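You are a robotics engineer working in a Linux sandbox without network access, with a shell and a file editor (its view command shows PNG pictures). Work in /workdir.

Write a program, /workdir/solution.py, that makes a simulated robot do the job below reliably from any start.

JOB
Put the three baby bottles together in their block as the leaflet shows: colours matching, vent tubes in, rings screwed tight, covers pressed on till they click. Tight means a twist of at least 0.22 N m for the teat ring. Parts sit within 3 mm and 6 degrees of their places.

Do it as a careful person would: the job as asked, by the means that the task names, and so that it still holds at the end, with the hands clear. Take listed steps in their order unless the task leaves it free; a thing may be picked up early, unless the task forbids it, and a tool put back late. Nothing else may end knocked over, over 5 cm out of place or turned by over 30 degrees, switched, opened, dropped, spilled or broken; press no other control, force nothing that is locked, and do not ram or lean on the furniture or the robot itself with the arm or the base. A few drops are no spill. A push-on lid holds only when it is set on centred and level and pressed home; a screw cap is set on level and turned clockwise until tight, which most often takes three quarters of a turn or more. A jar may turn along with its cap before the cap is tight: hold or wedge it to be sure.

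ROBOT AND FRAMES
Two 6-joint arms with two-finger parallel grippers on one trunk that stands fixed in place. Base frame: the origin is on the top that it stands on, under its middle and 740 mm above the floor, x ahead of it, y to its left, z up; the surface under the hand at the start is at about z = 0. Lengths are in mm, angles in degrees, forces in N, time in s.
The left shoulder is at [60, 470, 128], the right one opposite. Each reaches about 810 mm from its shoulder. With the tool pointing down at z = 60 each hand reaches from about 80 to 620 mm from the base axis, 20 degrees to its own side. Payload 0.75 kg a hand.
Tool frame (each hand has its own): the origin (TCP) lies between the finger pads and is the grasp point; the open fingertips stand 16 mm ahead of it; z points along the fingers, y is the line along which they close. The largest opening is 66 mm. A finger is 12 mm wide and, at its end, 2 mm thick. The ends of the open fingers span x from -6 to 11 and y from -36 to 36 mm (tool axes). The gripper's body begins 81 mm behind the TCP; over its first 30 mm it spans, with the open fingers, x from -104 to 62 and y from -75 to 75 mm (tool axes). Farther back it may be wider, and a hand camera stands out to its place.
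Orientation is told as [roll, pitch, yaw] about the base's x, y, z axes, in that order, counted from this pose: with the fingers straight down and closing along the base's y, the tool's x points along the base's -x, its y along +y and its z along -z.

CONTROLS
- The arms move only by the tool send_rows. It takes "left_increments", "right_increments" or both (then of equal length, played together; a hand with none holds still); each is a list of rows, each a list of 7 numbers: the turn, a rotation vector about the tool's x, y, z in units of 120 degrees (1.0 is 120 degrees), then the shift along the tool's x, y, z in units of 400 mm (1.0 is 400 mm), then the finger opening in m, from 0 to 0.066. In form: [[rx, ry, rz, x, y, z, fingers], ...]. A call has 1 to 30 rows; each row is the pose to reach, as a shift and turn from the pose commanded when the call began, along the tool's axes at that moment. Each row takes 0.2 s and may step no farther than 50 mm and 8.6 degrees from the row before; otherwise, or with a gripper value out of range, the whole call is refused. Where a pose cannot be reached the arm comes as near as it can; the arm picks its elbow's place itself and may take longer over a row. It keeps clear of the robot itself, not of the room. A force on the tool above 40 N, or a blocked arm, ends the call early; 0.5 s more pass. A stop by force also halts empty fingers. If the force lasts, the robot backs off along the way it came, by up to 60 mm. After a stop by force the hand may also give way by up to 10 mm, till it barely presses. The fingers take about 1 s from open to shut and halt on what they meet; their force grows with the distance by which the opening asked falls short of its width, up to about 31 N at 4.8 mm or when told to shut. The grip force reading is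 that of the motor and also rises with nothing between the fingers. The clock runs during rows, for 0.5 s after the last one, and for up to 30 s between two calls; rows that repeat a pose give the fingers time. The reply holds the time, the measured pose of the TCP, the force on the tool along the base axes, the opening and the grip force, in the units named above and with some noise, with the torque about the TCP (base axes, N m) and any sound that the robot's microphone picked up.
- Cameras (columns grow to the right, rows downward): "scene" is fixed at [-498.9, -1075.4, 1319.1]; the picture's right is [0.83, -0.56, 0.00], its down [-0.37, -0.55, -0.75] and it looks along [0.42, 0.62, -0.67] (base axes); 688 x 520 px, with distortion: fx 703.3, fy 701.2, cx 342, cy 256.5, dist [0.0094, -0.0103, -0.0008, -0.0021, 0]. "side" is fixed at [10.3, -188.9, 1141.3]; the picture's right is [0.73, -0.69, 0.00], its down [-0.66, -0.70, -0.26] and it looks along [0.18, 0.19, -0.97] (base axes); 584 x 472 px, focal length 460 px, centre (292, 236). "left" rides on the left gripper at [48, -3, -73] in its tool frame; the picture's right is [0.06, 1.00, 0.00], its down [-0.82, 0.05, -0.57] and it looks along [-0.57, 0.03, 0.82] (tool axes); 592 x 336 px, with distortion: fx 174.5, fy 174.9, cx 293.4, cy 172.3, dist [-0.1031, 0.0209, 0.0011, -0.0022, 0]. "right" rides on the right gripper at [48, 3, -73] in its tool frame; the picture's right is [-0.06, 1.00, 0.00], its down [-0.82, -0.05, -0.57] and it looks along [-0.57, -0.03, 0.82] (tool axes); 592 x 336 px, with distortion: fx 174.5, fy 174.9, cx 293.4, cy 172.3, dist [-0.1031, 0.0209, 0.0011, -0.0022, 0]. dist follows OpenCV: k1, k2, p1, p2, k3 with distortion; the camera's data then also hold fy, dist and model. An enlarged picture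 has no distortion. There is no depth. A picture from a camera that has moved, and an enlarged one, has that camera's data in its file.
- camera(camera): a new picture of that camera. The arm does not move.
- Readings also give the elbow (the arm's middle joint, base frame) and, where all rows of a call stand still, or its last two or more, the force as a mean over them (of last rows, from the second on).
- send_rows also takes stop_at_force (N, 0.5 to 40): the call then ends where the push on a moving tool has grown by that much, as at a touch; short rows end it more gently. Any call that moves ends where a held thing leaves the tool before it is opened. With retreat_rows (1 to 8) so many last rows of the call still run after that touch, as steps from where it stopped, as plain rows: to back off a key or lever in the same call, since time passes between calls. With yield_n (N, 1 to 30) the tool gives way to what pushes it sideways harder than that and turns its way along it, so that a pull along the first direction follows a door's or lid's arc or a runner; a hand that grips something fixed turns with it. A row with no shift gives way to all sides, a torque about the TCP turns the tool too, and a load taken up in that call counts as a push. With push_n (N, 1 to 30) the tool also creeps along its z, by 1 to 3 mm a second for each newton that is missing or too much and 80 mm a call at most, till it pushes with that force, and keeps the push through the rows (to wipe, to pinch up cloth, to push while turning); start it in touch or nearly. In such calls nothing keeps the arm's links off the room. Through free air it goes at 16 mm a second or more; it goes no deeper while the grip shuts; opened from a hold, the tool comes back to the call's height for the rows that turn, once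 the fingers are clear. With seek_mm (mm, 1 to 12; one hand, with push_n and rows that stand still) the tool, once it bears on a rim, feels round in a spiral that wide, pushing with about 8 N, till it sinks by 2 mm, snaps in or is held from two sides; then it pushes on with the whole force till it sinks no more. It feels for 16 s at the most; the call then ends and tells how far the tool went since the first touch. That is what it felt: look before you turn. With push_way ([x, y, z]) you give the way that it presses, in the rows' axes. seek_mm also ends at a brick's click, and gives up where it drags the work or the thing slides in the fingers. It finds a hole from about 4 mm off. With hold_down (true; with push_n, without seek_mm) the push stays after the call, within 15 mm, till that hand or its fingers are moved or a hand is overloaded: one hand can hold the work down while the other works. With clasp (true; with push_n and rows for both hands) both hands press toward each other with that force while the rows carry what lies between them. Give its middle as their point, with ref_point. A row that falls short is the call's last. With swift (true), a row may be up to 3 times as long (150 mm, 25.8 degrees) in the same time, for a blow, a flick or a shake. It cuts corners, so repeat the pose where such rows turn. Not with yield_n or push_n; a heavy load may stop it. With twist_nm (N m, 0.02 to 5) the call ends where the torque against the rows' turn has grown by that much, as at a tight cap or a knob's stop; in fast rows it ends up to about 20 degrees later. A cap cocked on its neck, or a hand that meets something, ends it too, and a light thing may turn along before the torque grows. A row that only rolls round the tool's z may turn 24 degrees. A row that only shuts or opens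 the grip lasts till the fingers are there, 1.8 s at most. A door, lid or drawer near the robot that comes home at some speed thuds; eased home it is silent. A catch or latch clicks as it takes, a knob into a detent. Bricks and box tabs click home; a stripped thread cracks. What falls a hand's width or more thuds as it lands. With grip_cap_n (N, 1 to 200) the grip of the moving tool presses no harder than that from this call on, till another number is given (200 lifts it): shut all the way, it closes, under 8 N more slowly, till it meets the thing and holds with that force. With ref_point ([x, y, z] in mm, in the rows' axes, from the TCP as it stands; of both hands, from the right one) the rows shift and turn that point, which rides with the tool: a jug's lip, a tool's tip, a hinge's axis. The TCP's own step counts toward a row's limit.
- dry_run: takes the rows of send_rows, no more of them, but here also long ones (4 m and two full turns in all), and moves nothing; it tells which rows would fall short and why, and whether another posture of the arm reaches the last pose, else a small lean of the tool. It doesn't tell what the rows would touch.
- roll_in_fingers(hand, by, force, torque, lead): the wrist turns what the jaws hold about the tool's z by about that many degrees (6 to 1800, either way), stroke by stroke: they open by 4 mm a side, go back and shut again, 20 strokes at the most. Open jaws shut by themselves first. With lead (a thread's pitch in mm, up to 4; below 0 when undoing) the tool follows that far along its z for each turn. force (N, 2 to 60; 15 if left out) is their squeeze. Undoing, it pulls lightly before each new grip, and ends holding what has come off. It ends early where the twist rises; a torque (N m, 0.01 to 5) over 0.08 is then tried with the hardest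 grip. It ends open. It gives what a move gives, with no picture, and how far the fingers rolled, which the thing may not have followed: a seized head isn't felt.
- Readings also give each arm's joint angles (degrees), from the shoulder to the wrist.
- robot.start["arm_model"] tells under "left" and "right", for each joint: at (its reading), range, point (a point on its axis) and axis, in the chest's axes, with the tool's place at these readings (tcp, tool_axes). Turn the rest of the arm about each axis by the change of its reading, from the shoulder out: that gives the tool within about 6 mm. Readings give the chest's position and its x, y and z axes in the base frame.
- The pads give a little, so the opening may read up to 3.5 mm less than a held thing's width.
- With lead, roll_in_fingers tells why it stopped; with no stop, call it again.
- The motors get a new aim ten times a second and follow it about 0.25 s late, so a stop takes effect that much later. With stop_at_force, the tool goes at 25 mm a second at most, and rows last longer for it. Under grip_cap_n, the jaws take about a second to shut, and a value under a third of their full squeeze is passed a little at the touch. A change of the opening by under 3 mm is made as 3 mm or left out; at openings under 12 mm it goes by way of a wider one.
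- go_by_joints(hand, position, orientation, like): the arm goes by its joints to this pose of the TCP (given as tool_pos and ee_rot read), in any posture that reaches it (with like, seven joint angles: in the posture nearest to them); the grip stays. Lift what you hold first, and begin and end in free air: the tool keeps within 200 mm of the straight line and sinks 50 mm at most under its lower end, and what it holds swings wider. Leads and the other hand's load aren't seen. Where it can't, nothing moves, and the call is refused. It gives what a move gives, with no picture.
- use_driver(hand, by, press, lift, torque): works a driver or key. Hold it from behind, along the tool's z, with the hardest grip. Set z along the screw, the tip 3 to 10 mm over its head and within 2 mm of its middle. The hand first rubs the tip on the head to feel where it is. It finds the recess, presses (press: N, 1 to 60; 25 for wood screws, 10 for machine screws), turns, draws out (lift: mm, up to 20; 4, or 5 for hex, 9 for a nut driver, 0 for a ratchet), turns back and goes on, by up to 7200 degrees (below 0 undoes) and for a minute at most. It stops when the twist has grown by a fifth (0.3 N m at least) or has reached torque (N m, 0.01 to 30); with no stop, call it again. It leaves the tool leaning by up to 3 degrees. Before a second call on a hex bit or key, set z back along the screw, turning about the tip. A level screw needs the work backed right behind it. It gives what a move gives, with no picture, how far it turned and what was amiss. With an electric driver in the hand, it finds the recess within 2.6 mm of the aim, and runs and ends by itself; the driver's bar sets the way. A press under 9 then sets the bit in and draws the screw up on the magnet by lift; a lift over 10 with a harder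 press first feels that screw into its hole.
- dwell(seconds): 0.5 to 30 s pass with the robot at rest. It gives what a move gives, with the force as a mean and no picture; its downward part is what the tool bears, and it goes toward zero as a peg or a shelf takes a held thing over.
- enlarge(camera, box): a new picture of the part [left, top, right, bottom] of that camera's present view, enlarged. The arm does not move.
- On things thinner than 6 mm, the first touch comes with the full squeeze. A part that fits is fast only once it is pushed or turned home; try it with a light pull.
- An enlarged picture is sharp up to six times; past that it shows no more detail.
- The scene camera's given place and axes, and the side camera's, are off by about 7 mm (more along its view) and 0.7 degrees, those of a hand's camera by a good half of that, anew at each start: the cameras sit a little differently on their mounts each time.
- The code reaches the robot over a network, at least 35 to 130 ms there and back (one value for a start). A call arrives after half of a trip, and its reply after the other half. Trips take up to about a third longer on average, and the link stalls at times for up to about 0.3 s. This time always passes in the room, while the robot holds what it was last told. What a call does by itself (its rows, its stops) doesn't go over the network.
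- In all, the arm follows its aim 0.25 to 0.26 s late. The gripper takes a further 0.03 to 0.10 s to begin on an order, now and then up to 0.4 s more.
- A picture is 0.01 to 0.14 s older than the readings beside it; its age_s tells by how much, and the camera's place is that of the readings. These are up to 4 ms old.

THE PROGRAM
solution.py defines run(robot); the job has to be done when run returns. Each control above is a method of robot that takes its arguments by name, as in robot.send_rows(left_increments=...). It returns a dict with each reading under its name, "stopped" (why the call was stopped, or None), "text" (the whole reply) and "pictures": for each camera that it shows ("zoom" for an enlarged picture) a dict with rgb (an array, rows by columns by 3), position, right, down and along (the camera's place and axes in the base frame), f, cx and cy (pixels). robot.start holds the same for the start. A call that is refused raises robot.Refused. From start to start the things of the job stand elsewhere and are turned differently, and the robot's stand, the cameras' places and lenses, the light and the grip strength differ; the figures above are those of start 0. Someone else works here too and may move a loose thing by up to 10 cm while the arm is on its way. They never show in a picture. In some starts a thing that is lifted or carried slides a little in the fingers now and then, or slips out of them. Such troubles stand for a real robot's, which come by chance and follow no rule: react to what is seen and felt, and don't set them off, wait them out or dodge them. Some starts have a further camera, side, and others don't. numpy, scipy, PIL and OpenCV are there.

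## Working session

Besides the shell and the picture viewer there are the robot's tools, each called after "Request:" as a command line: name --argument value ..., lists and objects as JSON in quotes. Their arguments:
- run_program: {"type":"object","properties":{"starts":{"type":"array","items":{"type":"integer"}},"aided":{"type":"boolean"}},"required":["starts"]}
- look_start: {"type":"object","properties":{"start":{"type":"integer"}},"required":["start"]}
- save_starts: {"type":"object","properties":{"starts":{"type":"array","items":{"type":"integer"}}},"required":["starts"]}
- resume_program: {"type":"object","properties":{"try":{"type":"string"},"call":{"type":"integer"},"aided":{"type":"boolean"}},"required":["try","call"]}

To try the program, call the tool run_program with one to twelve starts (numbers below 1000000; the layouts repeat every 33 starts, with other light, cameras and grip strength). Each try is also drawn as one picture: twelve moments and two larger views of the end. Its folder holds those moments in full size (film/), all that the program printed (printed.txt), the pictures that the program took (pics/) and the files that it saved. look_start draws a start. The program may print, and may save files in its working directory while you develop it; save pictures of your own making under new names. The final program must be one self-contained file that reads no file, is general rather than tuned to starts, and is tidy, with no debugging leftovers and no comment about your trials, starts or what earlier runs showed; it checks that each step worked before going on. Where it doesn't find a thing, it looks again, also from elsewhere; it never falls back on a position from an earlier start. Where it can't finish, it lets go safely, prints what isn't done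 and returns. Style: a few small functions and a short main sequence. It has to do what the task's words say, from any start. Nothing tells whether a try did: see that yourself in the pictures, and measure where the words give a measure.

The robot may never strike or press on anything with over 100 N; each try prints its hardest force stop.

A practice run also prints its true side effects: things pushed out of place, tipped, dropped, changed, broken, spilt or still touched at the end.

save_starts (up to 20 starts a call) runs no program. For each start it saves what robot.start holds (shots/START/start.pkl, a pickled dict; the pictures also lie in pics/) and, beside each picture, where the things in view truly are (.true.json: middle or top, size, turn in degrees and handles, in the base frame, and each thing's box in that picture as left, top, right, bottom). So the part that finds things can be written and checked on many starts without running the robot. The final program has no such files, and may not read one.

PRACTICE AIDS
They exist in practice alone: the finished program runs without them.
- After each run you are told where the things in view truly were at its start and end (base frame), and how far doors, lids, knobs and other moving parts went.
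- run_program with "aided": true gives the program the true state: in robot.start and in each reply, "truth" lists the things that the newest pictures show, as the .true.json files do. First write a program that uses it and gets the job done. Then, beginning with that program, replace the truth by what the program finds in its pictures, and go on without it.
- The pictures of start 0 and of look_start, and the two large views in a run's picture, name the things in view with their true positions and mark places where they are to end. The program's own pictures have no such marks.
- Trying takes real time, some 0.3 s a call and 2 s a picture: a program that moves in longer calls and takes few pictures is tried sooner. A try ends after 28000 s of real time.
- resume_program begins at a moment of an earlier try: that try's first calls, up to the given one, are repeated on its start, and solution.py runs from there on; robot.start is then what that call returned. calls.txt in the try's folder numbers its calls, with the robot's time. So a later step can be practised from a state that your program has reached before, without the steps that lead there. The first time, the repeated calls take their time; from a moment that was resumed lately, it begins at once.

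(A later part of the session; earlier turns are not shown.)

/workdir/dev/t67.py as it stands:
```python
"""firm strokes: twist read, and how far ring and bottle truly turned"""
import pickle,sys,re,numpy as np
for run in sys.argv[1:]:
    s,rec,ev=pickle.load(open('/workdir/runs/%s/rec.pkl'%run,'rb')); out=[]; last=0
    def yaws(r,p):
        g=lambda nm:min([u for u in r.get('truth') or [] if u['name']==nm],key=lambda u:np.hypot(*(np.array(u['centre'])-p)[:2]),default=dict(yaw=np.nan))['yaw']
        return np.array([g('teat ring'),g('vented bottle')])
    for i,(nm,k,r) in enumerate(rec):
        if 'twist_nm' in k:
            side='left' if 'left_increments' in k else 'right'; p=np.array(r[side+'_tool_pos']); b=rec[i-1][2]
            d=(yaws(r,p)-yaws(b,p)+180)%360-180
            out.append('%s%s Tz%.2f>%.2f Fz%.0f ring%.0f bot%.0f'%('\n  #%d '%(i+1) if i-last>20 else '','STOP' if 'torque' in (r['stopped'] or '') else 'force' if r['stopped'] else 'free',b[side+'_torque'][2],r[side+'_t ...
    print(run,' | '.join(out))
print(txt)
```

```bash
cd /workdir; cat dev/dbg.py; cat src/70_main.py
```

```text
# ================================================================ development harness
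import time, traceback, pickle, os, sys
np.set_printoptions(precision=1, suppress=True, linewidth=220)
NAMES={'tube stand':'stand','bottle leaflet':'leaflet','bottle block':'block','vented bottle':'bottle','teat ring':'ring','teat cover':'cover','vent tube':'tube'}
MID=dict(stand=42,leaflet=0,block=15,bottle=56,ring=26.5,cover=24.5,tube=42.5)
class D: depth=0; n=0; clock=0; truth=[]; fits=[]; scene=None; log=None; step=0; rec=[]; quiet=False; t0=time.time(); troubles=[]; events=[]; inside=0
def log(*a): print('#%d %.0fs'%(D.n,D.clock)+'  '*D.depth,*a,file=D.log,flush=True)
def name(x):
    if isinstance(x,Thing): return '%s%s'%(x.kind,x.colour[0].upper() if x.kind in('bottle','ring') else D.scene.parts(x.kind).index(x) if x.kind in('tube','cover') else '')
    if isinstance(x,Arm): return x.side
    if isinstance(x,np.ndarray): return str(x[:3,3])+'t%.0f'%tilt(x@DOWN if x[2,2]<0 else x) if x.shape==(4,4) else str(x) if x.size<7 else ''
    if isinstance(x,(int,float,str)): return str(x)
    if callable(x): return x.__name__
    return ''
class Wrap:
    def __init__(s,robot): s.robot=robot; s.start=robot.start; s.Refused=robot.Refused; D.truth=robot.start.get('truth',[])
    def __getstate__(s): return {}
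    def __getattr__(s,nm):
        if nm.startswith('__') or nm=='robot': raise AttributeError
        def f(**k):
            if D.n>=CAP: raise SystemError('call cap')
            r=getattr(s.robot,nm)(**k); D.n+=1; D.clock=r.get('clock',D.clock); D.last=r
            D.rec.append((nm,k,{a:(b if a!='pictures' else {c:{e:g for e,g in d.items() if e!='rgb'} for c,d in b.items()}) for a,b in r.items()}))
            if r.get('truth'): D.truth=r['truth']
            if nm=='send_rows':
                side='left' if 'left_increments' in k else 'right'
                extra=[l for l in r['text'].split('\n') if (not l.startswith(('clock','left','right','chest')) or 'out of reach' in l) and l.strip()]
                log('. %s%d p%s F%s Tz%.2f gap%.1f'%(side[0],len(k[side+'_increments']),np.array(r[side+'_tool_pos']),np.round(r[side+'_wrist_force']).astype(int),r[side+'_torque'][2],r[side+'_finger_gap']),{a:b for a,b in k.items() if 'incr' not in a} or '',' | '.join(extra)[:200])
            return r
        return f
def truth_list(truth):
    out=[]
    for t in truth:
        if t['name'] not in NAMES: continue
        k=NAMES[t['name']]; c=np.array(t['centre'],float)
        if k=='leaflet': c=carry(pose(c*[1,1,0],(0,0,t['yaw'])),(0,-96.5,0))
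        out.append((k,c,t))
    return out
def err(t):
    c=carry(t.pose(),(0,0,MID[t.kind])); L=[u for u in truth_list(D.truth) if u[0]==t.kind]
    if not L: return ''
    u=min(L,key=lambda u:norm(u[1]-c)); return ' e%s t%.0f/%d'%(np.round(c-u[1]).astype(int),tilt(t.pose()),u[2]['tilt'])
def overlay(view,fits,k=1.5):
    im=np.clip(view.image[:,:,::-1],0,255)*(.6+.4*view.open[:,:,None]); im=cv2.resize(im.astype(np.uint8),None,fx=k,fy=k,interpolation=cv2.INTER_CUBIC)
    for th,f in fits:
        if hasattr(f.edges,'weight'):
            for u,w in zip(f.edges.pixels,f.edges.weight): cv2.circle(im,tuple(np.int32(((u+.5)*k-.5)*16)),13,((0,255,255) if th.seen else (255,128,0)) if w>.4 else (0,0,255),-1,cv2.LINE_AA,4)
            if th.kind!='fingers': cv2.putText(im,'%s %.2f'%(name(th),f.share),tuple(np.int32(f.edges.pixels.max(0)*k)),0,.38,(255,255,0),1)
    cv2.putText(im,'#%d'%D.n,(4,16),0,.55,(255,255,255),2)
    return im
def traced(fn):
    @functools.wraps(fn)
    def g(*a,**k):
        log('>',fn.__name__,' '.join(filter(None,map(name,a)))); D.depth+=1
        try: r=fn(*a,**k)
        except Trouble as e:
            if not hasattr(e,'told'): e.told=True; log('!! TROUBLE',e); D.troubles.append('#%d %s'%(D.n,e))
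            raise
        finally: D.depth-=1
        if isinstance(r,(bool,np.bool_)): log('<',r)
        return r
    return g
def patch():
    G=globals()
    for nm in TRACE:
        if '.' in nm: c,m=nm.split('.'); hasattr(G[c],m) and setattr(G[c],m,traced(getattr(G[c],m)))
        elif nm in G: G[nm]=traced(G[nm])
    fit0,accept0,look0,trim0,insist0,init0=Scene.fit,Scene.accept,Scene.look,Arm.home_in,insist,Scene.__init__
    def init(s,*a): D.scene=s; init0(s,*a)
    def fit(s,view,thing,*a,**k): f=fit0(s,view,thing,*a,**k); D.fits[thing]=f; return f
    def accept(s,view,thing,f): D.fits[thing]=f; accept0(s,view,thing,f)
    def look(s,arm,*a,**k):
        D.fits={}; before={t:t.credit for t in s.things}; v=look0(s,arm,*a,**k); cv2.imwrite('o%04d.jpg'%D.n,overlay(v,D.fits.items()),[1,88]); out=[]
        for t,f in D.fits.items():
            if t.kind=='fingers': continue
            near=norm((t.place()-carry(arm.tool.pose(),(0,0,20)))[:2])<75 or t is arm.held; changed=bool(before[t])!=bool(t.credit) or t.credit<before[t]
            if near or changed:
                L=inv(arm.tool.pose())@t.pose() if t is arm.held else t.local if t.parent else t.pose()
                out.append('%s%s%s %.2f v%.1f s%.1f %s%s%s'%('' if t.seen else '-',name(t),'(c%d>%d)'%(before[t],t.credit) if changed else '',f.share,f.shown,getattr(f,'stretch',0),L[:3,3],' ax%s'%(L[:2,2]/DEG) if t.parent else '',err(t)))
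        log('look',arm.side[0],'; '.join(out)); return v
    def trim(s,T,point,*a):
        m0=s.miss(T,point); trim0(s,T,point,*a); log('home',m0,'->',s.miss(T,point))
    feel0,let0=feel_down,let_go
    def low(scene,arm,T,point,*a):
        f0=arm.follow
        def f(*b): f0(*b); log('   at',arm.miss(T,point),'lead',a[1][:2])
        arm.follow=f
        try: return feel0(scene,arm,T,point,*a)
        finally: del arm.follow
    def let(scene,arm,holder=None):
        if arm.held: log('LOWER',name(arm.held),'[]',True)
        return let0(scene,arm,holder)
    G['feel_down'],G['let_go']=low,let
    travel0=Scene.travel; m=__import__('re').search(r'start(\d+)',os.getcwd()); drops=dict(DROPS.get(int(m[1]) if m else -1,{})); log('cwd',os.getcwd(),drops)
    def travel(s,arm,T):
        if arm.held and arm.held.kind in drops:
            part=drops.pop(arm.held.kind); log('FORCED DROP',name(arm.held),part)
            if part: q=route(arm,T,s.obstacles(),135); arm.follow([q[0],q[0]+part*(q[1]-q[0])])
            arm.open_to(66); arm.opening=0; arm.send([arm.aim]*8); raise Trouble('the arm stopped: forced drop')
        return travel0(s,arm,T)
    Scene.travel=travel
    def ins(scene,step,*a):
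        if D.step<SKIP: D.step+=1; return
        pickle.dump(scene,open('ck%d.pkl'%D.step,'wb')); log('=== step',D.step,step,'real %.0f'%(time.time()-D.t0)); D.step+=1
        if D.step>STOP: raise Trouble('stop')
        return insist0(scene,step,*a)
    def flags():
        S=D.scene; return [(t.handled,S.things.index(t.holder) if t.holder else None,t.seat,t.play,t.fitted,t in S.sought) for t in S.things]
    def event(cls,m):
        f0=getattr(cls,m)
        def f(s,*a):
            code=lambda x:('T',D.scene.things.index(x)) if isinstance(x,Thing) else ('A',D.scene.arms.index(x)) if isinstance(x,Arm) else ('L',len(x)) if m=='look' and isinstance(x,list) and isinstance(x[0],Thing) else ('V',x)
            top=not D.inside; D.inside+=1
            if top and hasattr(D.scene,'things'): D.events.append((D.n,m,[('A',D.scene.arms.index(s))] if cls is Arm else [code(x) for x in a],flags() if m=='look' else None))
            try: return f0(s,*a)
            finally: D.inside-=1
        setattr(cls,m,f)
    Scene.fit,Scene.accept,Scene.look,Arm.home_in,G['insist'],Scene.__init__=fit,accept,look,trim,ins,init
    event(Arm,'take')
    for m in 'look lose doubt expect shake grasp release settle'.split(): event(Scene,m)
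TRACE='peek sight check_load reach_for pick put let_go install stroke screw click_on recover inspect Scene.park Scene.travel Scene.lose fit_next withdraw'.split()
real_run=run; SKIP=0; STOP=99; CAP=1000; DROPS={}; RESUME=None
def run(robot):
    D.log=open('log.txt','w'); patch(); w=Wrap(robot)
    if RESUME:
        class U(pickle.Unpickler):
            def find_class(s,m,n): return globals()[n] if n in globals() and not m.startswith('numpy') else super().find_class(m,n)
        S=D.scene=U(open(RESUME,'rb')).load(); S.robot=w
        for a in S.arms: a.robot=w
        Scene.__new__=lambda c,*a:S; Scene.__init__=lambda *a:None
    try: real_run(w)
    except Exception: log(traceback.format_exc()); print(traceback.format_exc()[-500:])
    finally:
        pickle.dump((robot.start,D.rec,D.events),open('rec.pkl','wb'))
        print('calls %d clock %.0f real %.0f steps %d troubles %d'%(D.n,D.clock,time.time()-D.t0,D.step,len(D.troubles)),'; '.join(D.troubles)[:300])


# ---------------------------------------------------------------- the job

HOLDERS = dict(bottle='block', tube='bottle', ring='bottle', cover='ring')
FASTENINGS = dict(ring=screw, cover=click_on)


def choose(scene, kind):
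    """The part of this kind to do next, and its holder: the one that has been begun, or else the easiest."""
    parts = [part for part in scene.parts(kind) if not part.fitted]
    for part in parts:
        if part.handled:
            return part, part.holder
    taken = [part.holder for part in scene.parts(kind) if part.fitted]
    holders = [scene.block] * 3 if kind == 'bottle' else [h for h in scene.parts(HOLDERS[kind]) if h not in taken]
    errands = [Errand(scene, part, holder) for part, holder in zip(parts, holders)]
    costs = np.array([[min((a.first + b.last).min(), 30) for b in errands] for a in errands])
    each = range(len(parts))
    orders = [each] if kind in ('bottle', 'ring') else itertools.permutations(each)
    order = min(orders, key=lambda order: costs[each, order].sum())
    first = np.argmin(costs[each, order])
    return parts[first], holders[order[first]]


def fit_next(scene, kind):
    locate(scene)
    part, holder = choose(scene, kind)
    install(scene, part, holder)
    if kind in FASTENINGS:
        FASTENINGS[kind](scene, part)
    part.fitted = True
    for arm in scene.arms:
        arm.heard = ''


def recover(scene):
    """Gets the hands clear after a step has failed, and notes what has slipped out of them."""
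    for arm in scene.arms:
        if arm.held and arm.gap < 3:
            scene.lose(arm.held)
            arm.held = None
        if not arm.parked:
            with contextlib.suppress(Trouble):
                arm.press(0)
                if arm.held:
                    arm.glide(shifted(arm.tool.pose(), 30 * UP))
                else:
                    let_go(scene, arm)


def insist(scene, kind):
    """Fits one more part of a kind, in several tries if need be."""
    for tries_left in range(7, -1, -1):
        try:
            return fit_next(scene, kind)
        except Trouble as trouble:
            recover(scene)
            if isinstance(trouble, Missing) or not tries_left:
                raise


def withdraw(scene):
    """Sets down what a hand still holds, and takes both hands out of the way."""
    for arm in scene.arms:
        with contextlib.suppress(Trouble):
            if arm.held:
                Errand(scene, arm.held, arm.held.holder).deliver(arm, aside=True)
        with contextlib.suppress(Trouble):
            if not arm.parked:
                scene.park(arm)


def run(robot):
    scene = Scene(robot)
    try:
        for kind in ('bottle', 'tube', 'ring', 'cover'):
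            for _ in COLOURS:
                insist(scene, kind)
    except Trouble as trouble:
        print('Stopped, because %s.' % trouble)
        print('Not fitted:', ', '.join(part.colour + ' ' + part.kind for part in scene.things[3:] if not part.fitted))
    withdraw(scene)
```

```bash
cd /workdir; ls runs | tr '\n' ' '; echo; python3 dev/t67.py 032_start54 032_start68 031_start67 034_start68 | cut -c1-260; python3 dev/t69.py 032_start54 032_start68 031_start67 034_start68; grep -n "twist_nm" -B8 -A4 runs/032_start54/log.txt | sed -n 1,60p | cut -c1-220
```

```text
003_start4 004_start4 005_start23 005_start4 005_start5 006_start4 007_start23 008_start23 008_start26 009_start2 010_start2 011_start2 012_start2 013_start2 014_start2 015_start2 016_start2 017_start2 018_start0 018_start1 018_start10 018_start2 018_start3 018_start4 018_start5 018_start6 018_start7 018_start8 018_start9 019_start0 019_start2 019_start3 020_start0 020_start2 021_start0 021_start2 021_start3 021_start4 021_start5 021_start6 022_start0 022_start6 023_start0 024_start0 024_start3 024_start5 025_start0 025_start5 026_start0 027_start0 027_start3 027_start5 028_start0 028_start1 028_start16 028_start32 029_start33 029_start34 029_start49 030_start33 030_start34 030_start49 031_start40 031_start46 031_start54 031_start60 031_start63 031_start67 032_start54 032_start68 032_start69 033_start68 034_start68 035_start103 035_start107 035_start108 035_start109 035_start110 035_start111 036_start54 037_start54 038_start54 
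032_start54 
  #251 STOP Tz-0.06>-0.11 Fz5 ring-11 bot-5 | STOP Tz0.03>-0.14 Fz4 ring-7 bot-7 | 
  #322 STOP Tz0.00>-0.10 Fz-0 ring-7 bot-3 | STOP Tz0.01>-0.08 Fz1 ring-4 bot-3 | 
  #419 STOP Tz0.05>-0.10 Fz-1 ring-6 bot-5 | STOP Tz-0.01>-0.09 Fz-0 ring-6 bot-4
032_start68 
  #294 STOP Tz0.01>-0.16 Fz2 ring-4 bot-2 | STOP Tz-0.26>-0.13 Fz3 ring-4 bot-4 | 
  #356 STOP Tz-0.04>-0.08 Fz2 ring-11 bot-8 | STOP Tz-0.20>-0.10 Fz1 ring-3 bot-2 | 
  #422 STOP Tz-0.09>-0.18 Fz3 ring-5 bot-3 | STOP Tz-0.02>-0.10 Fz2 ring-5 bot-2
031_start67 
  #256 STOP Tz-0.08>-0.15 Fz1 ring-38 bot-37 | STOP Tz-0.11>-0.13 Fz-0 ring-5 bot-5 | 
  #322 STOP Tz0.00>-0.14 Fz3 ring-10 bot-4 | STOP Tz-0.07>-0.12 Fz3 ring-51 bot-50 | 
  #387 STOP Tz-0.05>-0.09 Fz1 ring-36 bot-34 | STOP Tz-0.17>-0.12 Fz0 ring-18 bot-17
034_start68 
stopped in row 11 (right hand): the torque grew by the amount asked; the commanded pose is now the measured one
032_start54
  #220 203 326 530 542 T548 547 T547 548
  #290 1 0 204 327 532 542 543 542 543 T547 T548
  #360 -1 0 -1 99 197 198 296 297 298 395 396 395 493 542 541 542 543 T544 543 544 T546
032_start68
  #266 204 326 530 542 T544 T544 543
  #327 205 327 530 543 542 T545 T546
  #392 1 204 326 529 542 T544 T547 548
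031_start67
  #224 1 204 326 530 542 543 T544 T544
  #289 203 325 326 530 542 541 T547 T548 549
  #357 203 326 530 541 T543 T544 543
034_start68
470-#246 545s     . r28 p[189.6  32.6 136.4] F[3 9 1] Tz0.08 gap57.8  
471-#247 547s     . r10 p[186.2  31.5 137.3] F[ 1  3 -1] Tz-0.06 gap57.8  
472-#248 550s     . r10 p[187.1  31.8 138. ] F[-1 -2 -2] Tz0.02 gap57.8  
473-#248 550s     home [ 1.6  0.5 -1.9] -> [-0.9 -0.3 -0.2]
474-#248 550s   < False
475-#248 550s   > stroke right [ 0.5  0.  30.4]t0 60 True
476-#249 552s     . r1 p[187.9  33.3 139.6] F[0 5 0] Tz-0.05 gap41.5 {'grip_cap_n': 200} 
477-#250 553s     . r3 p[187.4  32.6 137.3] F[-1 -7 23] Tz-0.06 gap41.5  
478:#251 556s     . r30 p[186.9  32.4 137.2] F[1 6 5] Tz-0.11 gap41.5 {'twist_nm': 0.25} stopped in row 7 (right hand): the torque grew by the amount asked; the commanded pose is now the measured one
479-#252 558s     . r3 p[187.   32.7 137.3] F[1 6 4] Tz-0.11 gap41.5  
480-#253 558s     . r1 p[186.5  31.4 137.4] F[-2 -8 -3] Tz-0.11 gap58.5  
481-#254 562s     . r12 p[186.7  32.1 132.6] F[-1 -4 -3] Tz-0.01 gap58.5  
482-#255 564s     . r10 p[187.4  33.1 135.5] F[ 0 -1 -2] Tz-0.05 gap58.5  
483-#255 564s     home [-1.3 -1.3 -5.3] -> [-0.5 -0.2 -2.5]
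484-#255 564s   < True
485-#255 564s   > stroke right [ 0.5  0.  30.4]t0 60 True
486-#256 566s     . r1 p[187.4  33.4 136.9] F[ 0 -2  0] Tz-0.03 gap42.2 {'grip_cap_n': 200} 
487-#257 567s     . r3 p[187.9  32.5 135.5] F[ 1  0 28] Tz0.03 gap42.2  
488:#258 570s     . r30 p[187.1  32.3 134.6] F[1 5 4] Tz-0.14 gap42.2 {'twist_nm': 0.25} stopped in row 6 (right hand): the torque grew by the amount asked; the commanded pose is now the measured one
489-#259 571s     . r3 p[187.2  32.5 134.7] F[1 6 3] Tz-0.12 gap42.2  
490-#260 572s     . r1 p[186.8  31.  134.7] F[-2 -7 -2] Tz-0.06 gap58.1  
491-#261 575s     . r12 p[187.   32.  130.3] F[ 0 -2 -2] Tz0.01 gap58.1  
492-#262 577s     . r10 p[186.8  32.7 131.9] F[ 1  5 -1] Tz0.01 gap58.1  
--
588-#316 719s     home [ 0.4 -0.4  1.8] -> [ 0.4 -0.4  1.8]
589-#316 719s   < False
590-#316 719s   > stroke right [ 0.5  0.  30.4]t0 60 True
591-#317 720s     . r1 p[284.4  14.8 141.4] F[2 3 0] Tz-0.01 gap31.6 {'grip_cap_n': 200} 
592-#318 721s     . r1 p[284.3  14.1 141.6] F[-3 -3 -2] Tz0.04 gap57.8  
593-#319 724s     . r10 p[284.3  15.2 138.6] F[ 5 12  2] Tz0.00 gap57.8  
594-#320 726s     . r1 p[284.1  14.2 138.7] F[-1 -2  0] Tz-0.02 gap41.5 {'grip_cap_n': 200} 
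595-#321 727s     . r3 p[283.3  13.9 137.5] F[ 0  0 25] Tz0.00 gap41.5  
596:#322 729s     . r30 p[283.5  13.8 137.8] F[-2 -4  0] Tz-0.10 gap41.5 {'twist_nm': 0.25} stopped in row 5 (right hand): the torque grew by the amount asked; the commanded pose is now the measured one
597-#323 731s     . r3 p[283.5  13.9 137.8] F[-2 -4 -1] Tz-0.10 gap41.5  
598-#324 732s     . r1 p[283.5  14.  137.9] F[-1  0  0] Tz-0.09 gap57.5  
599-#325 734s     . r12 p[284.1  15.  134.3] F[2 5 0] Tz-0.05 gap57.5  
600-#326 737s     . r10 p[283.5  12.7 134.5] F[-1  0 -1] Tz0.03 gap57.5  
601-#327 740s     . r10 p[284.8  14.3 137.3] F[2 4 0] Tz-0.02 gap57.5  
602-#327 740s     home [-0.1  0.8 -4.1] -> [ 0.7  0.1 -1.2]
603-#327 740s   < True
604-#327 740s   > stroke right [ 0.5  0.  30.4]t0 60 True
605-#328 742s     . r1 p[284.   14.3 137.7] F[-2 -2  0] Tz-0.02 gap42.2 {'grip_cap_n': 200} 
606-#329 743s     . r3 p[283.2  14.3 134.2] F[ 2  5 27] Tz0.01 gap42.2  
607:#330 744s     . r30 p[283.6  14.  134.5] F[-2 -3  1] Tz-0.08 gap42.2 {'twist_nm': 0.25} stopped in row 4 (right hand): the torque grew by the amount asked; the commanded pose is now the measured one
608-#331 746s     . r3 p[283.6  14.  134.6] F[0 1 0] Tz-0.11 gap42.2  
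609-#332 747s     . r1 p[283.6  14.1 134.6] F[0 2 1] Tz-0.11 gap58.1  
610-#333 749s     . r11 p[284.1  14.1 133.1] F[1 3 0] Tz0.00 gap58.1  
611-#333 749s     home [ 0.1 -0.2 -2. ] -> [ 0.1 -0.2 -2. ]
--
747-#414 926s     . r3 p[374.9  -8.7 138.8] F[-3 -4 -1] Tz0.03 gap41.8  
748-#415 927s     . r1 p[374.4  -9.1 138.9] F[-5 -6 -3] Tz-0.07 gap57.8  
749-#416 932s     . r19 p[378.7  -7.9 139.4] F[ 7 10  3] Tz-0.02 gap57.8  
750-#416 932s     home [1.5 0.2 0.8] -> [1.5 0.2 0.8]
751-#416 932s   < False
752-#416 932s   > stroke right [-1.3  0.  31. ]t8 60 True
753-#417 933s     . r1 p[378.2  -7.3 138.6] F[ 7 10  2] Tz-0.03 gap40.8 {'grip_cap_n': 200} 
754-#418 934s     . r3 p[377.7  -8.5 137.6] F[-2 -2 23] Tz0.05 gap40.8  
755:#419 937s     . r30 p[379.   -9.6 136.5] F[-7 -8 -1] Tz-0.10 gap40.8 {'twist_nm': 0.25} stopped in row 5 (right hand): the torque grew by the amount asked; the commanded pose is now the measured one
756-#420 938s     . r3 p[378.6  -9.5 136.6] F[-6 -9  0] Tz-0.10 gap40.8  
757-#421 939s     . r1 p[379.8  -8.6 136.7] F[3 4 2] Tz-0.07 gap57.8  
```

```bash
cd /workdir; cat src/40_plan.py; cat src/10_geom.py
```

```text
# ---------------------------------------------------------------- keeping clear

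# Round bodies, as cylinders: radius, bottom, top.
BODIES = dict(bottle=[(27, 0, 95), (19, 95, 112)], tube=[(4, 0, 70), (18, 70.5, 73), (7, 73, 85)],
              ring=[(25, 0, 12), (22, 12, 18), (15, 18, 33), (6, 33, 50)], cover=[(25, 0, 49)],
              mast=[(48, 0, 45), (34, 45, 800)], shoulder=[(100, -128, -119), (60, -119, 40)])
# Balls that fill the hand: x, y, z in the tool frame and the radius. A finger's y counts from its pad.
FINGER_BALLS = np.array([(.5, 1.5, 13, 3), (6, 1.5, 13, 3), (-1.5, 3.5, 3, 5), (6.5, 3.5, 3, 5), (-4, 6, -10, 8),
                         (6, 6, -10, 8), (-10, 11, -30, 14), (9, 11, -30, 14), (-14, 8, -58, 18), (9, 8, -58, 18)])
HAND_BALLS = np.array([(0, 0, -190, 42), (0, 0, -140, 40), (0, 0, -96, 32), (-50, 0, -105, 24), (50, 0, -82, 18),
                       (0, 52, -96, 28), (0, -52, -96, 28), (-92, 0, -110, 35)])
# Balls in the tool frame, mirrored in y, out of which the controller keeps the middle of the arm's foot.
KEEP_OUT, FOOT = np.array([(8, 33, 7, 126), (0, 35, -78, 166), (-140, 14, -120, 120)]), (0, 0, -96)
LOWEST, HIGHEST = np.array([(-150, -95, 18, -125, 14, -170), (150, 67, 160, 125, 121, 170)])
CLUTTER_X, CLUTTER_Z = 635, 165


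def distance(kind, T, points):
    """How far these points lie outside a thing of this kind at this pose."""
    local = lambda frame: frame[:3, :3].T @ (points - frame[:3, 3]).T
    beyond = [np.abs(local(T @ box @ pose(z / 2 * UP))) - [[x], [y], [z / 2]] for box, x, y, z in BOXES.get(kind, [])]
    if kind in BODIES:
        x, y, z = local(T)
        off_axis = np.sqrt(x * x + y * y)
        beyond = [np.array([off_axis - radius, np.maximum(low - z, z - top)]) for radius, low, top in BODIES[kind]]
    return np.min([norm(np.maximum(d, 0).T) + np.minimum(d.max(0), 0) for d in beyond], 0)


@functools.cache
def extent(kind):
    """The corners of boxes that enclose a thing."""
    boxes = BOXES.get(kind) or [(pose(low * UP), radius, radius, top - low) for radius, low, top in BODIES[kind]]
    return np.vstack([carry(box, corners(*size)) for box, *size in boxes])


def surface(kind):
    """Points spread over a round part."""
    return np.vstack([circle(radius, z, 8 if radius > 10 else 2) for radius, low, top in BODIES[kind]
                      for z in np.linspace(low, top, int(top - low) // 24 + 2)])


def room_for(points, obstacles, horizon=70):
    """How far each point is from the nearest obstacle. What may stand at the far edge only counts a little."""
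    flat = points.reshape(-1, 3)
    x, y, z = flat.T.copy()
    far = np.maximum(CLUTTER_X - x, z - CLUTTER_Z)
    room = np.maximum(far, 6 + far / 25)
    for kind, T in obstacles:
        box = carry(T, extent(kind))
        low, high = box.min(0) - horizon, box.max(0) + horizon
        near = np.flatnonzero((x > low[0]) & (x < high[0]) & (y > low[1]) & (y < high[1]) & (z < high[2]))
        if len(near):
            room[near] = np.minimum(room[near], distance(kind, T, flat[near]))
    return room.reshape(points.shape[:-1])


def clearance(arm, q, obstacles, opening, load=None):
    """For an array of joint angles: the arm's least distance to anything, and its least height."""
    chain = [arm.shoulder.local @ T for T in frames(q + arm.linkage.error(arm.linkage.load))]
    finger = FINGER_BALLS + (0, opening / 2, 0, 0)
    balls = np.vstack([HAND_BALLS, finger, finger * (1, -1, 1, 1)])
    if load:
        balls = np.vstack([balls, np.pad(carry(load.local, surface(load.kind)), ((0, 0), (0, 1)))])
    hand = carry(chain[6], balls[:, :3])
    links = np.concatenate([carry(chain[1], [(0, 0, z) for z in (120, 180, 240, 300)]),
                            carry(chain[2], [(x, 0, 0) for x in (0, 50, 100, 150, 200)])], -2)
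    points, radii = np.concatenate([hand, links], -2), np.r_[balls[:, 3], np.full(9, 36)]
    own = norm(hand[..., 4:8, None, :] - links[..., None, :, :]) - balls[4:8, 3:] - 20
    kept = [norm(carry(frames(q)[6], KEEP_OUT[:, :3] * (1, y, 1)) - FOOT) - KEEP_OUT[:, 3] + 5 for y in (1, -1)]
    room = [(room_for(points, obstacles) - radii).min(-1), own.min((-1, -2)), np.min(kept, (0, -1))]
    return np.min(room, 0), (points[..., 2] - radii).min(-1)


def strain(q):
    """How awkward these joint angles are; infinite beyond the joints' ranges."""
    cost = ((q[..., 3] / 70) ** 2 + (q[..., 5] / 200) ** 2 + (np.maximum(42 - q[..., 2], 0) / 14) ** 2
            + (np.maximum(40 - q[..., 4], 0) / 16) ** 2)
    return np.where(((q > LOWEST) & (q < HIGHEST)).all(-1), cost, np.inf)


def crowding(room, wanted=14):
    """What it costs to have only this much room; infinite at a touch."""
    return np.where(room > 1, 8 * (np.maximum(wanted - room, 0) / wanted) ** 2, np.inf)


def sweep_cost(arm, tools, obstacles, opening):
    """The cost of each sequence (first axis) of tool poses."""
    q = arm.joints(tools)
    cost = strain(q).max(0) + np.where(np.abs(np.diff(q, axis=0)).sum(0).max(-1) < 90, 0, np.inf)
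    for barred in arm.barred:
        cost[(np.abs(q - barred).max(-1) < 12).any(0)] = np.inf
    fine = np.isfinite(cost)
    if fine.any():
        room, height = clearance(arm, q[:, fine], obstacles, opening)
        cost[fine] += crowding(room.min(0)) + crowding(height.min(0) + .5, 3)
    return cost


def route(arm, goal, obstacles, ceiling):
    """Joint angles on the way to a tool pose: up, across above the ceiling, and down."""
    def stops(T):
        inward = unit((arm.origin - T)[:3, 3] * LEVEL)
        moves = [dz * UP + dr * inward for dz in (0, 45, 90, 140, 200, 270) for dr in (0, 50, 130, -60) if dz or not dr]
        q = arm.joints(shifted(T, moves))
        return q[np.isfinite(strain(q))]

    def leg(start, end, over):
        q = np.linspace(*np.broadcast_arrays(start, end), 14 if over else 7)
        room, height = clearance(arm, q, obstacles, arm.gap, arm.held)
        travel = np.diff(frames(q)[6][..., :3, 3], axis=0)
        low = np.maximum(ceiling - height, 0).mean(0) * np.maximum(norm(travel[..., :2]).sum(0) - 25, 0)
        tight = (np.maximum(25 - room, 0) ** 2).mean(0) + 300 * np.maximum(2 - room, 0).max(0)
        return norm(travel).sum(0) + 3 * tight + low / 4 + 300 * np.maximum(-height, 0).max(0), room.min(0)

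    end = arm.joints(goal)
    if not np.isfinite(end).all():
        raise Trouble('a pose is out of reach')
    ups, downs = np.vstack([arm.q, stops(arm.tool.pose())]), np.vstack([end, stops(goal)])
    costs = leg(arm.q, ups, False)[0][:, None] + leg(downs, end, False)[0]
    across, room = leg(ups[:, None], downs, True)
    i, j = np.unravel_index(np.argmin(costs + across), costs.shape)
    if room[i, j] < min(0, leg(arm.q, arm.q, False)[1] - 2):
        raise Trouble('there is no free way')
    return [ups[i], downs[j], end]


# ---------------------------------------------------------------- choosing grasps and vantage points

TURNS = spin(2, np.arange(0, 360, 10))
PINCH, FINGERTIP, HOVER = np.array([2.5, 0, 10]), 15.9, 60


def vantage(arm, point, heading, height, obstacles):
    """The cost and pose of a tool that points at a spot from this height, best from near this heading."""
    lean = np.array([0, 12, 24, 36, 48])
    back = shifted(np.eye(4), -np.outer(height / np.cos(lean * DEG), UP))
    tools = pose(point) @ spin(2, heading) @ TURNS @ (spin(1, -lean) @ DOWN @ back)[:, None]
    off = np.abs((np.arange(0, 360, 10) + 180) % 360 - 180)
    cost = sweep_cost(arm, np.array([tools, shifted(tools, -15 * UP)]), obstacles, OPEN)
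    cost += (off / 25) ** 2 + ((lean[:, None] - 18) / 18) ** 2
    best = np.unravel_index(np.argmin(cost), cost.shape)
    return cost[best], tools[best]


def grip(tips, lean, pinch=PINCH):
    """The tool's pose in a part's frame, leaning by this much, with its fingertips at this height of the part."""
    height = tips + (FINGERTIP - pinch[2]) * np.cos(lean * DEG) + 5 * abs(np.sin(lean * DEG)) * (abs(lean) < 70)
    return pose(height * UP) @ spin(1, lean) @ DOWN @ pose(np.negative(pinch))


def visits(arm, T, grips, lift, opening, obstacles):
    """Costs and tool poses for every grip and every turn about a part at T.

    The empty hand comes and goes along its fingers, the full hand by the shift `lift`.
    """
    upward = T[2, :2]
    tools = T @ spin(2, np.arctan2(upward[1], upward[0]) / DEG) @ TURNS @ grips[:, None]
    sweep = [shifted(tools, -back * tools[..., :3, 2]) for back in (HOVER, HOVER / 2, 12)]
    sweep += [shifted(tools, part * lift) for part in (0, .5, 1)]
    askew = 12 * tools[..., 2, 1] ** 2 + (np.arccos(np.clip(-tools[..., 2, 2], -1, 1)) / DEG / 35) ** 2
    blind = (np.maximum(grips[:, 2:3, 0] - .34, 0) / .33) ** 2
    return sweep_cost(arm, np.array(sweep), obstacles, opening) + askew + blind, tools


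def way_out(kind, T, obstacles):
    """A short and steep shift that takes a loose part, top first, to where it can be raised freely."""
    ways = unit(np.vstack([UP, circle(1, 1, 24), circle(1, .5, 24), circle(1, .2, 24)]))
    ways = ways[ways[:, :2] @ T[:2, 2] > -.1]
    shifts, parts = np.vstack([length * ways for length in (55, 85, 115)]), np.linspace(.12, 1, 16)[:, None, None]
    swept = carry(T, surface(kind)) + np.vstack([parts * shifts, shifts + 80 * parts * UP])[:, :, None]
    room = room_for(swept, obstacles)
    room = np.minimum(room[:16].min((0, 2)), 4) + np.minimum(room[16:].min((0, 2)), 10)
    return shifts[np.argmax(room + 2 * unit(shifts)[:, 2] - norm(shifts) / 40)]


def free_spots(obstacles, count):
    """Roomy places on the table before the robot, well apart."""
    spots = np.mgrid[110:460:20, -360:361:20, 25:26].reshape(3, -1).T.astype(float)
    room = np.minimum(room_for(spots, obstacles, 90), 90)
    merit = np.where(room > 50, room - np.abs(spots[:, 1]) / 6, -np.inf)
    for _ in range(count):
        if np.isfinite(merit.max()):
            spot = spots[np.argmax(merit)]
            merit[norm(spots - spot) < 70] = -np.inf
            yield spot * LEVEL
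"""Put three vented baby bottles together in their block.

Lengths are in mm and angles in degrees. A pose is a 4 x 4 matrix. The hand cameras feed one Kalman
filter that holds the poses of all parts together with the errors of both arms.
"""
import contextlib
import functools
import itertools

import cv2
import numpy as np

DEG = np.pi / 180


# ---------------------------------------------------------------- geometry

def pose(shift=(0, 0, 0), turn=(0, 0, 0)):
    """The pose with this origin and this rotation vector."""
    T = np.eye(4)
    T[:3, :3], T[:3, 3] = cv2.Rodrigues(np.multiply(turn, DEG))[0], shift
    return T


def spin(axis, angle):
    """Turns about the x, y or z axis (0, 1, 2), for one angle or an array of them."""
    angle = np.multiply(angle, DEG)
    T = np.zeros(angle.shape + (4, 4))
    i, j = (axis + 1) % 3, (axis + 2) % 3
    T[..., axis, axis] = T[..., 3, 3] = 1
    T[..., i, i] = T[..., j, j] = np.cos(angle)
    T[..., j, i], T[..., i, j] = np.sin(angle), -np.sin(angle)
    return T


def inv(T):
    return np.linalg.inv(T)


def norm(v):
    return np.sqrt(np.einsum('...i,...i', v, v))


def unit(v):
    return v / np.maximum(norm(v), 1e-9)[..., None]


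def carry(T, points):
    """These points, given in the frame T (or in each of an array of frames), in the outer frame."""
    shift = T[:3, 3] if T.ndim == 2 else T[..., None, :3, 3]
    return np.asarray(points, float) @ np.swapaxes(T[..., :3, :3], -1, -2) + shift


def shifted(T, shift):
    """T, or an array of poses, moved by this shift or array of shifts."""
    moves = np.zeros(np.shape(shift)[:-1] + (4, 4))
    moves[..., :3, 3] = shift
    return T + moves


def rotvec(T):
    return cv2.Rodrigues(np.ascontiguousarray(T[:3, :3]))[0].ravel() / DEG


def nudged(T, step):
    """T shifted by step[:3] and turned about its own origin by step[3:], along the outer axes."""
    moved = pose(turn=step[3:]) @ T
    moved[:3, 3] = T[:3, 3] + step[:3]
    return moved


def step_between(A, B):
    return np.r_[B[:3, 3] - A[:3, 3], rotvec(B[:3, :3] @ A[:3, :3].T)]


def lever(point):
    """Takes a small motion about the base origin to the same motion about this point."""
    x, y, z = np.multiply(point, DEG)
    M = np.eye(6)
    M[:3, 3:] = [[0, z, -y], [-z, 0, x], [y, -x, 0]]
    return M


def aligned(T, axis):
    """T turned about its origin, the shortest way, till its z lies along the axis."""
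    across = np.cross(T[:3, 2], axis)
    angle = np.arctan2(norm(across), T[:3, 2] @ axis) / DEG
    return nudged(T, np.r_[0, 0, 0, unit(across) * angle])


def like(T, goal):
    """T moved to the goal's origin and turned, the shortest way, onto the goal's z axis."""
    return shifted(aligned(T, goal[:3, 2]), goal[:3, 3] - T[:3, 3])


def tilt(T):
    return np.arccos(np.clip(T[2, 2], -1, 1)) / DEG


def bell(value, width):
    return np.exp(-(value / width) ** 2 / 2)


def circle(radius, z, count=48, x=0):
    a = np.linspace(0, 2 * np.pi, count, endpoint=False)
    return np.c_[x + radius * np.cos(a), radius * np.sin(a), np.full(count, z)]


# ---------------------------------------------------------------- kinematics

UP, LEVEL = np.array([(0., 0, 1), (1, 1, 0)])
DOWN = np.diag([-1., 1, -1, 1])
UPPER_ARM, FOREARM, HAND = (59.55, 0, 300), 300, 199.7
LINKS = [(np.eye(4), 2), (np.eye(4), 1), (pose(UPPER_ARM, (0, -90, 0)), 1),
         (pose((FOREARM, 0, 0)), 0), (np.eye(4), 1), (np.eye(4), 0)]
TOOL = spin(1, -90) @ DOWN @ pose((0, 0, HAND))


def frames(q):
    """The frames of the six joints and of the tool, seen from the shoulder."""
    T, chain = np.eye(4), []
    for i, (link, axis) in enumerate(LINKS):
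        T = T @ link @ spin(axis, q[..., i])
        chain.append(T)
    return chain + [T @ TOOL]


def joints_for(T):
    """The joint angles for tool poses seen from the shoulder; NaN where they are out of reach."""
    x, y, z = np.moveaxis(T[..., :3, 3] - HAND * T[..., :3, 2], -1, 0)
    upper, crook = norm(UPPER_ARM), np.arctan2(UPPER_ARM[0], UPPER_ARM[2])
    cos = (x * x + y * y + z * z - upper ** 2 - FOREARM ** 2) / (2 * upper * FOREARM)
    bend = np.arccos(np.where(np.abs(cos) < 1, cos, np.nan))
    lean = np.arctan2(np.hypot(x, y), z) - np.arctan2(FOREARM * np.sin(bend), upper + FOREARM * cos)
    q = np.array([np.arctan2(y, x), lean - crook, bend + crook]) / DEG
    M = spin(1, 90 - q[1] - q[2]) @ spin(2, -q[0]) @ T @ inv(TOOL)
    wrist = np.array([np.arctan2(M[..., 1, 0], -M[..., 2, 0]), np.arccos(np.clip(M[..., 0, 0], -1, 1)),
                      np.arctan2(M[..., 0, 1], M[..., 0, 2])]) / DEG
    return np.moveaxis(np.concatenate([q, wrist]), 0, -1)


def joint_axes(q):
    """A point on each joint's axis and its direction, seen from the shoulder."""
    chain = frames(q)
    return (np.array([T[:3, 3] for T in chain[:6]]),
            np.array([T[:3, axis] for T, (_, axis) in zip(chain, LINKS)]))


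def gravity_load(q):
    """How strongly the hand's weight turns each joint."""
    points, axes = joint_axes(q)
    return (np.cross(carry(frames(q)[6], (0, 0, -130)) - points, -UP) * axes).sum(1) / 300


# ---------------------------------------------------------------- Kalman filter

class Belief:
    """The joint uncertainty of all estimated poses."""
    SIZE = 162

    def __init__(self):
        self.cov, self.nodes, self.used = np.zeros((self.SIZE, self.SIZE)), [], 0

    def enter(self, node, count):
        self.nodes.append(node)
        self.used += count
        return np.arange(self.used - count, self.used)

    def forget(self, slot, sigma, keep=0.0):
        """Lets these unknowns drift toward the given spread; with keep=0 they start afresh."""
        self.cov[slot] *= keep
        self.cov[:, slot] *= keep
        self.cov[slot, slot] += np.square(sigma) * (1 - keep ** 2)

    def loosen(self, slot, sigma):
        self.cov[slot, slot] += np.square(sigma)

    def spread(self, node, viewer=None):
        """The covariance of a node's pose, as seen from the viewer or else from the base."""
        rows = node.rows(viewer)
        return rows @ self.cov @ rows.T

    def surprise(self, node, viewer, seen, root):
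        """By how many standard deviations a sighting differs from what is believed."""
        rows, miss = root @ node.rows(viewer), root @ step_between(node.pose(), viewer.pose() @ seen)
        return np.sqrt(miss @ inv(rows @ self.cov @ rows.T + np.eye(6)) @ miss)

    def observe(self, node, viewer, seen, root):
        """Takes in that the viewer saw the node at the pose `seen`; root' root is the information."""
        total = np.zeros(self.SIZE)
        for _ in range(3):
            rows = root @ node.rows(viewer)
            miss = root @ step_between(node.pose(), viewer.pose() @ seen) + rows @ total
            shared = self.cov @ rows.T
            gain = shared @ inv(rows @ shared + np.eye(6))
            step = gain @ miss - total
            total += step
            for each in self.nodes:
                each.nudge(step[each.slot])
        self.cov -= gain @ shared.T
        self.cov = (self.cov + self.cov.T) / 2


class Node:
    """An estimated pose that rides on a parent node, or on the base if it has none."""

    def __init__(self, belief, parent, local, sigma):
        self.belief, self.slot = belief, belief.enter(self, len(sigma))
        self.attach(parent, local, sigma)

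    def attach(self, parent, local, sigma):
        self.parent, self.local = parent, local
        self.belief.forget(self.slot, sigma)

    def outer(self):
        return self.parent.pose() if self.parent else np.eye(4)

    def pose(self):
        return self.outer() @ self.local

    def place(self):
        return self.pose()[:3, 3]

    def nudge(self, step):
        self.local = nudged(self.local, step)

    def own_motions(self):
        return lever(-self.place()) @ np.kron(np.eye(2), self.outer()[:3, :3])

    def motions(self):
        """How each unknown moves this node, about the base origin."""
        J = self.parent.motions() if self.parent else np.zeros((6, Belief.SIZE))
        J[:, self.slot] = self.own_motions()
        return J

    def rows(self, viewer):
        return lever(self.place()) @ (self.motions() - (viewer.motions() if viewer else 0))


class Thing(Node):
    """Something that the cameras look for.

    Its credit grows with each sighting; at 0 its place is unknown. Its play is how a bump can move it.
    A part belongs on a seat, which is a pose in the frame of its holder.
    """

    def __init__(self, belief, kind, colour, parent=None, sigma=np.zeros(6)):
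        super().__init__(belief, parent, np.eye(4), sigma)
        self.kind, self.colour, self.convincing = kind, colour, CONVINCING.get(kind)
        self.credit, self.seen_from, self.play = 0, np.zeros(3), np.zeros(6)
        self.shown, self.seen, self.handled, self.fitted = 0, False, False, False
        self.holder, self.seat, self.turned = None, None, 0

    def known(self):
        return self.credit > 0 and (not isinstance(self.parent, Thing) or self.parent.known())

    def rides_on(self, other):
        return isinstance(self.parent, Thing) and (self.parent is other or self.parent.rides_on(other))


class Linkage(Node):
    """An arm's joints, each with an unknown offset and an unknown sag under its load."""

    def __init__(self, belief, shoulder):
        super().__init__(belief, shoulder, np.eye(4), [.8, .8, .8, 1.8, 1.8, 2, 0, .4, .6, .5, .5, 0])
        self.errors = np.zeros(12)

    def read(self, q, tool):
        self.q, self.load = q, gravity_load(q)
        self.rest = inv(frames(q)[6]) @ tool
        self.nudge(0)

    def error(self, load):
        return self.errors[:6] + self.errors[6:] * load

    def nudge(self, step):
        self.errors += step
        self.true_q = self.q + self.error(self.load)
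        self.local = frames(self.true_q)[6] @ self.rest

    def own_motions(self):
        points, axes = joint_axes(self.true_q)
        points, axes = carry(self.outer(), points), axes @ self.outer()[:3, :3].T
        J = np.c_[np.cross(points, axes) * DEG, axes].T
        return np.c_[J, J * self.load]
```

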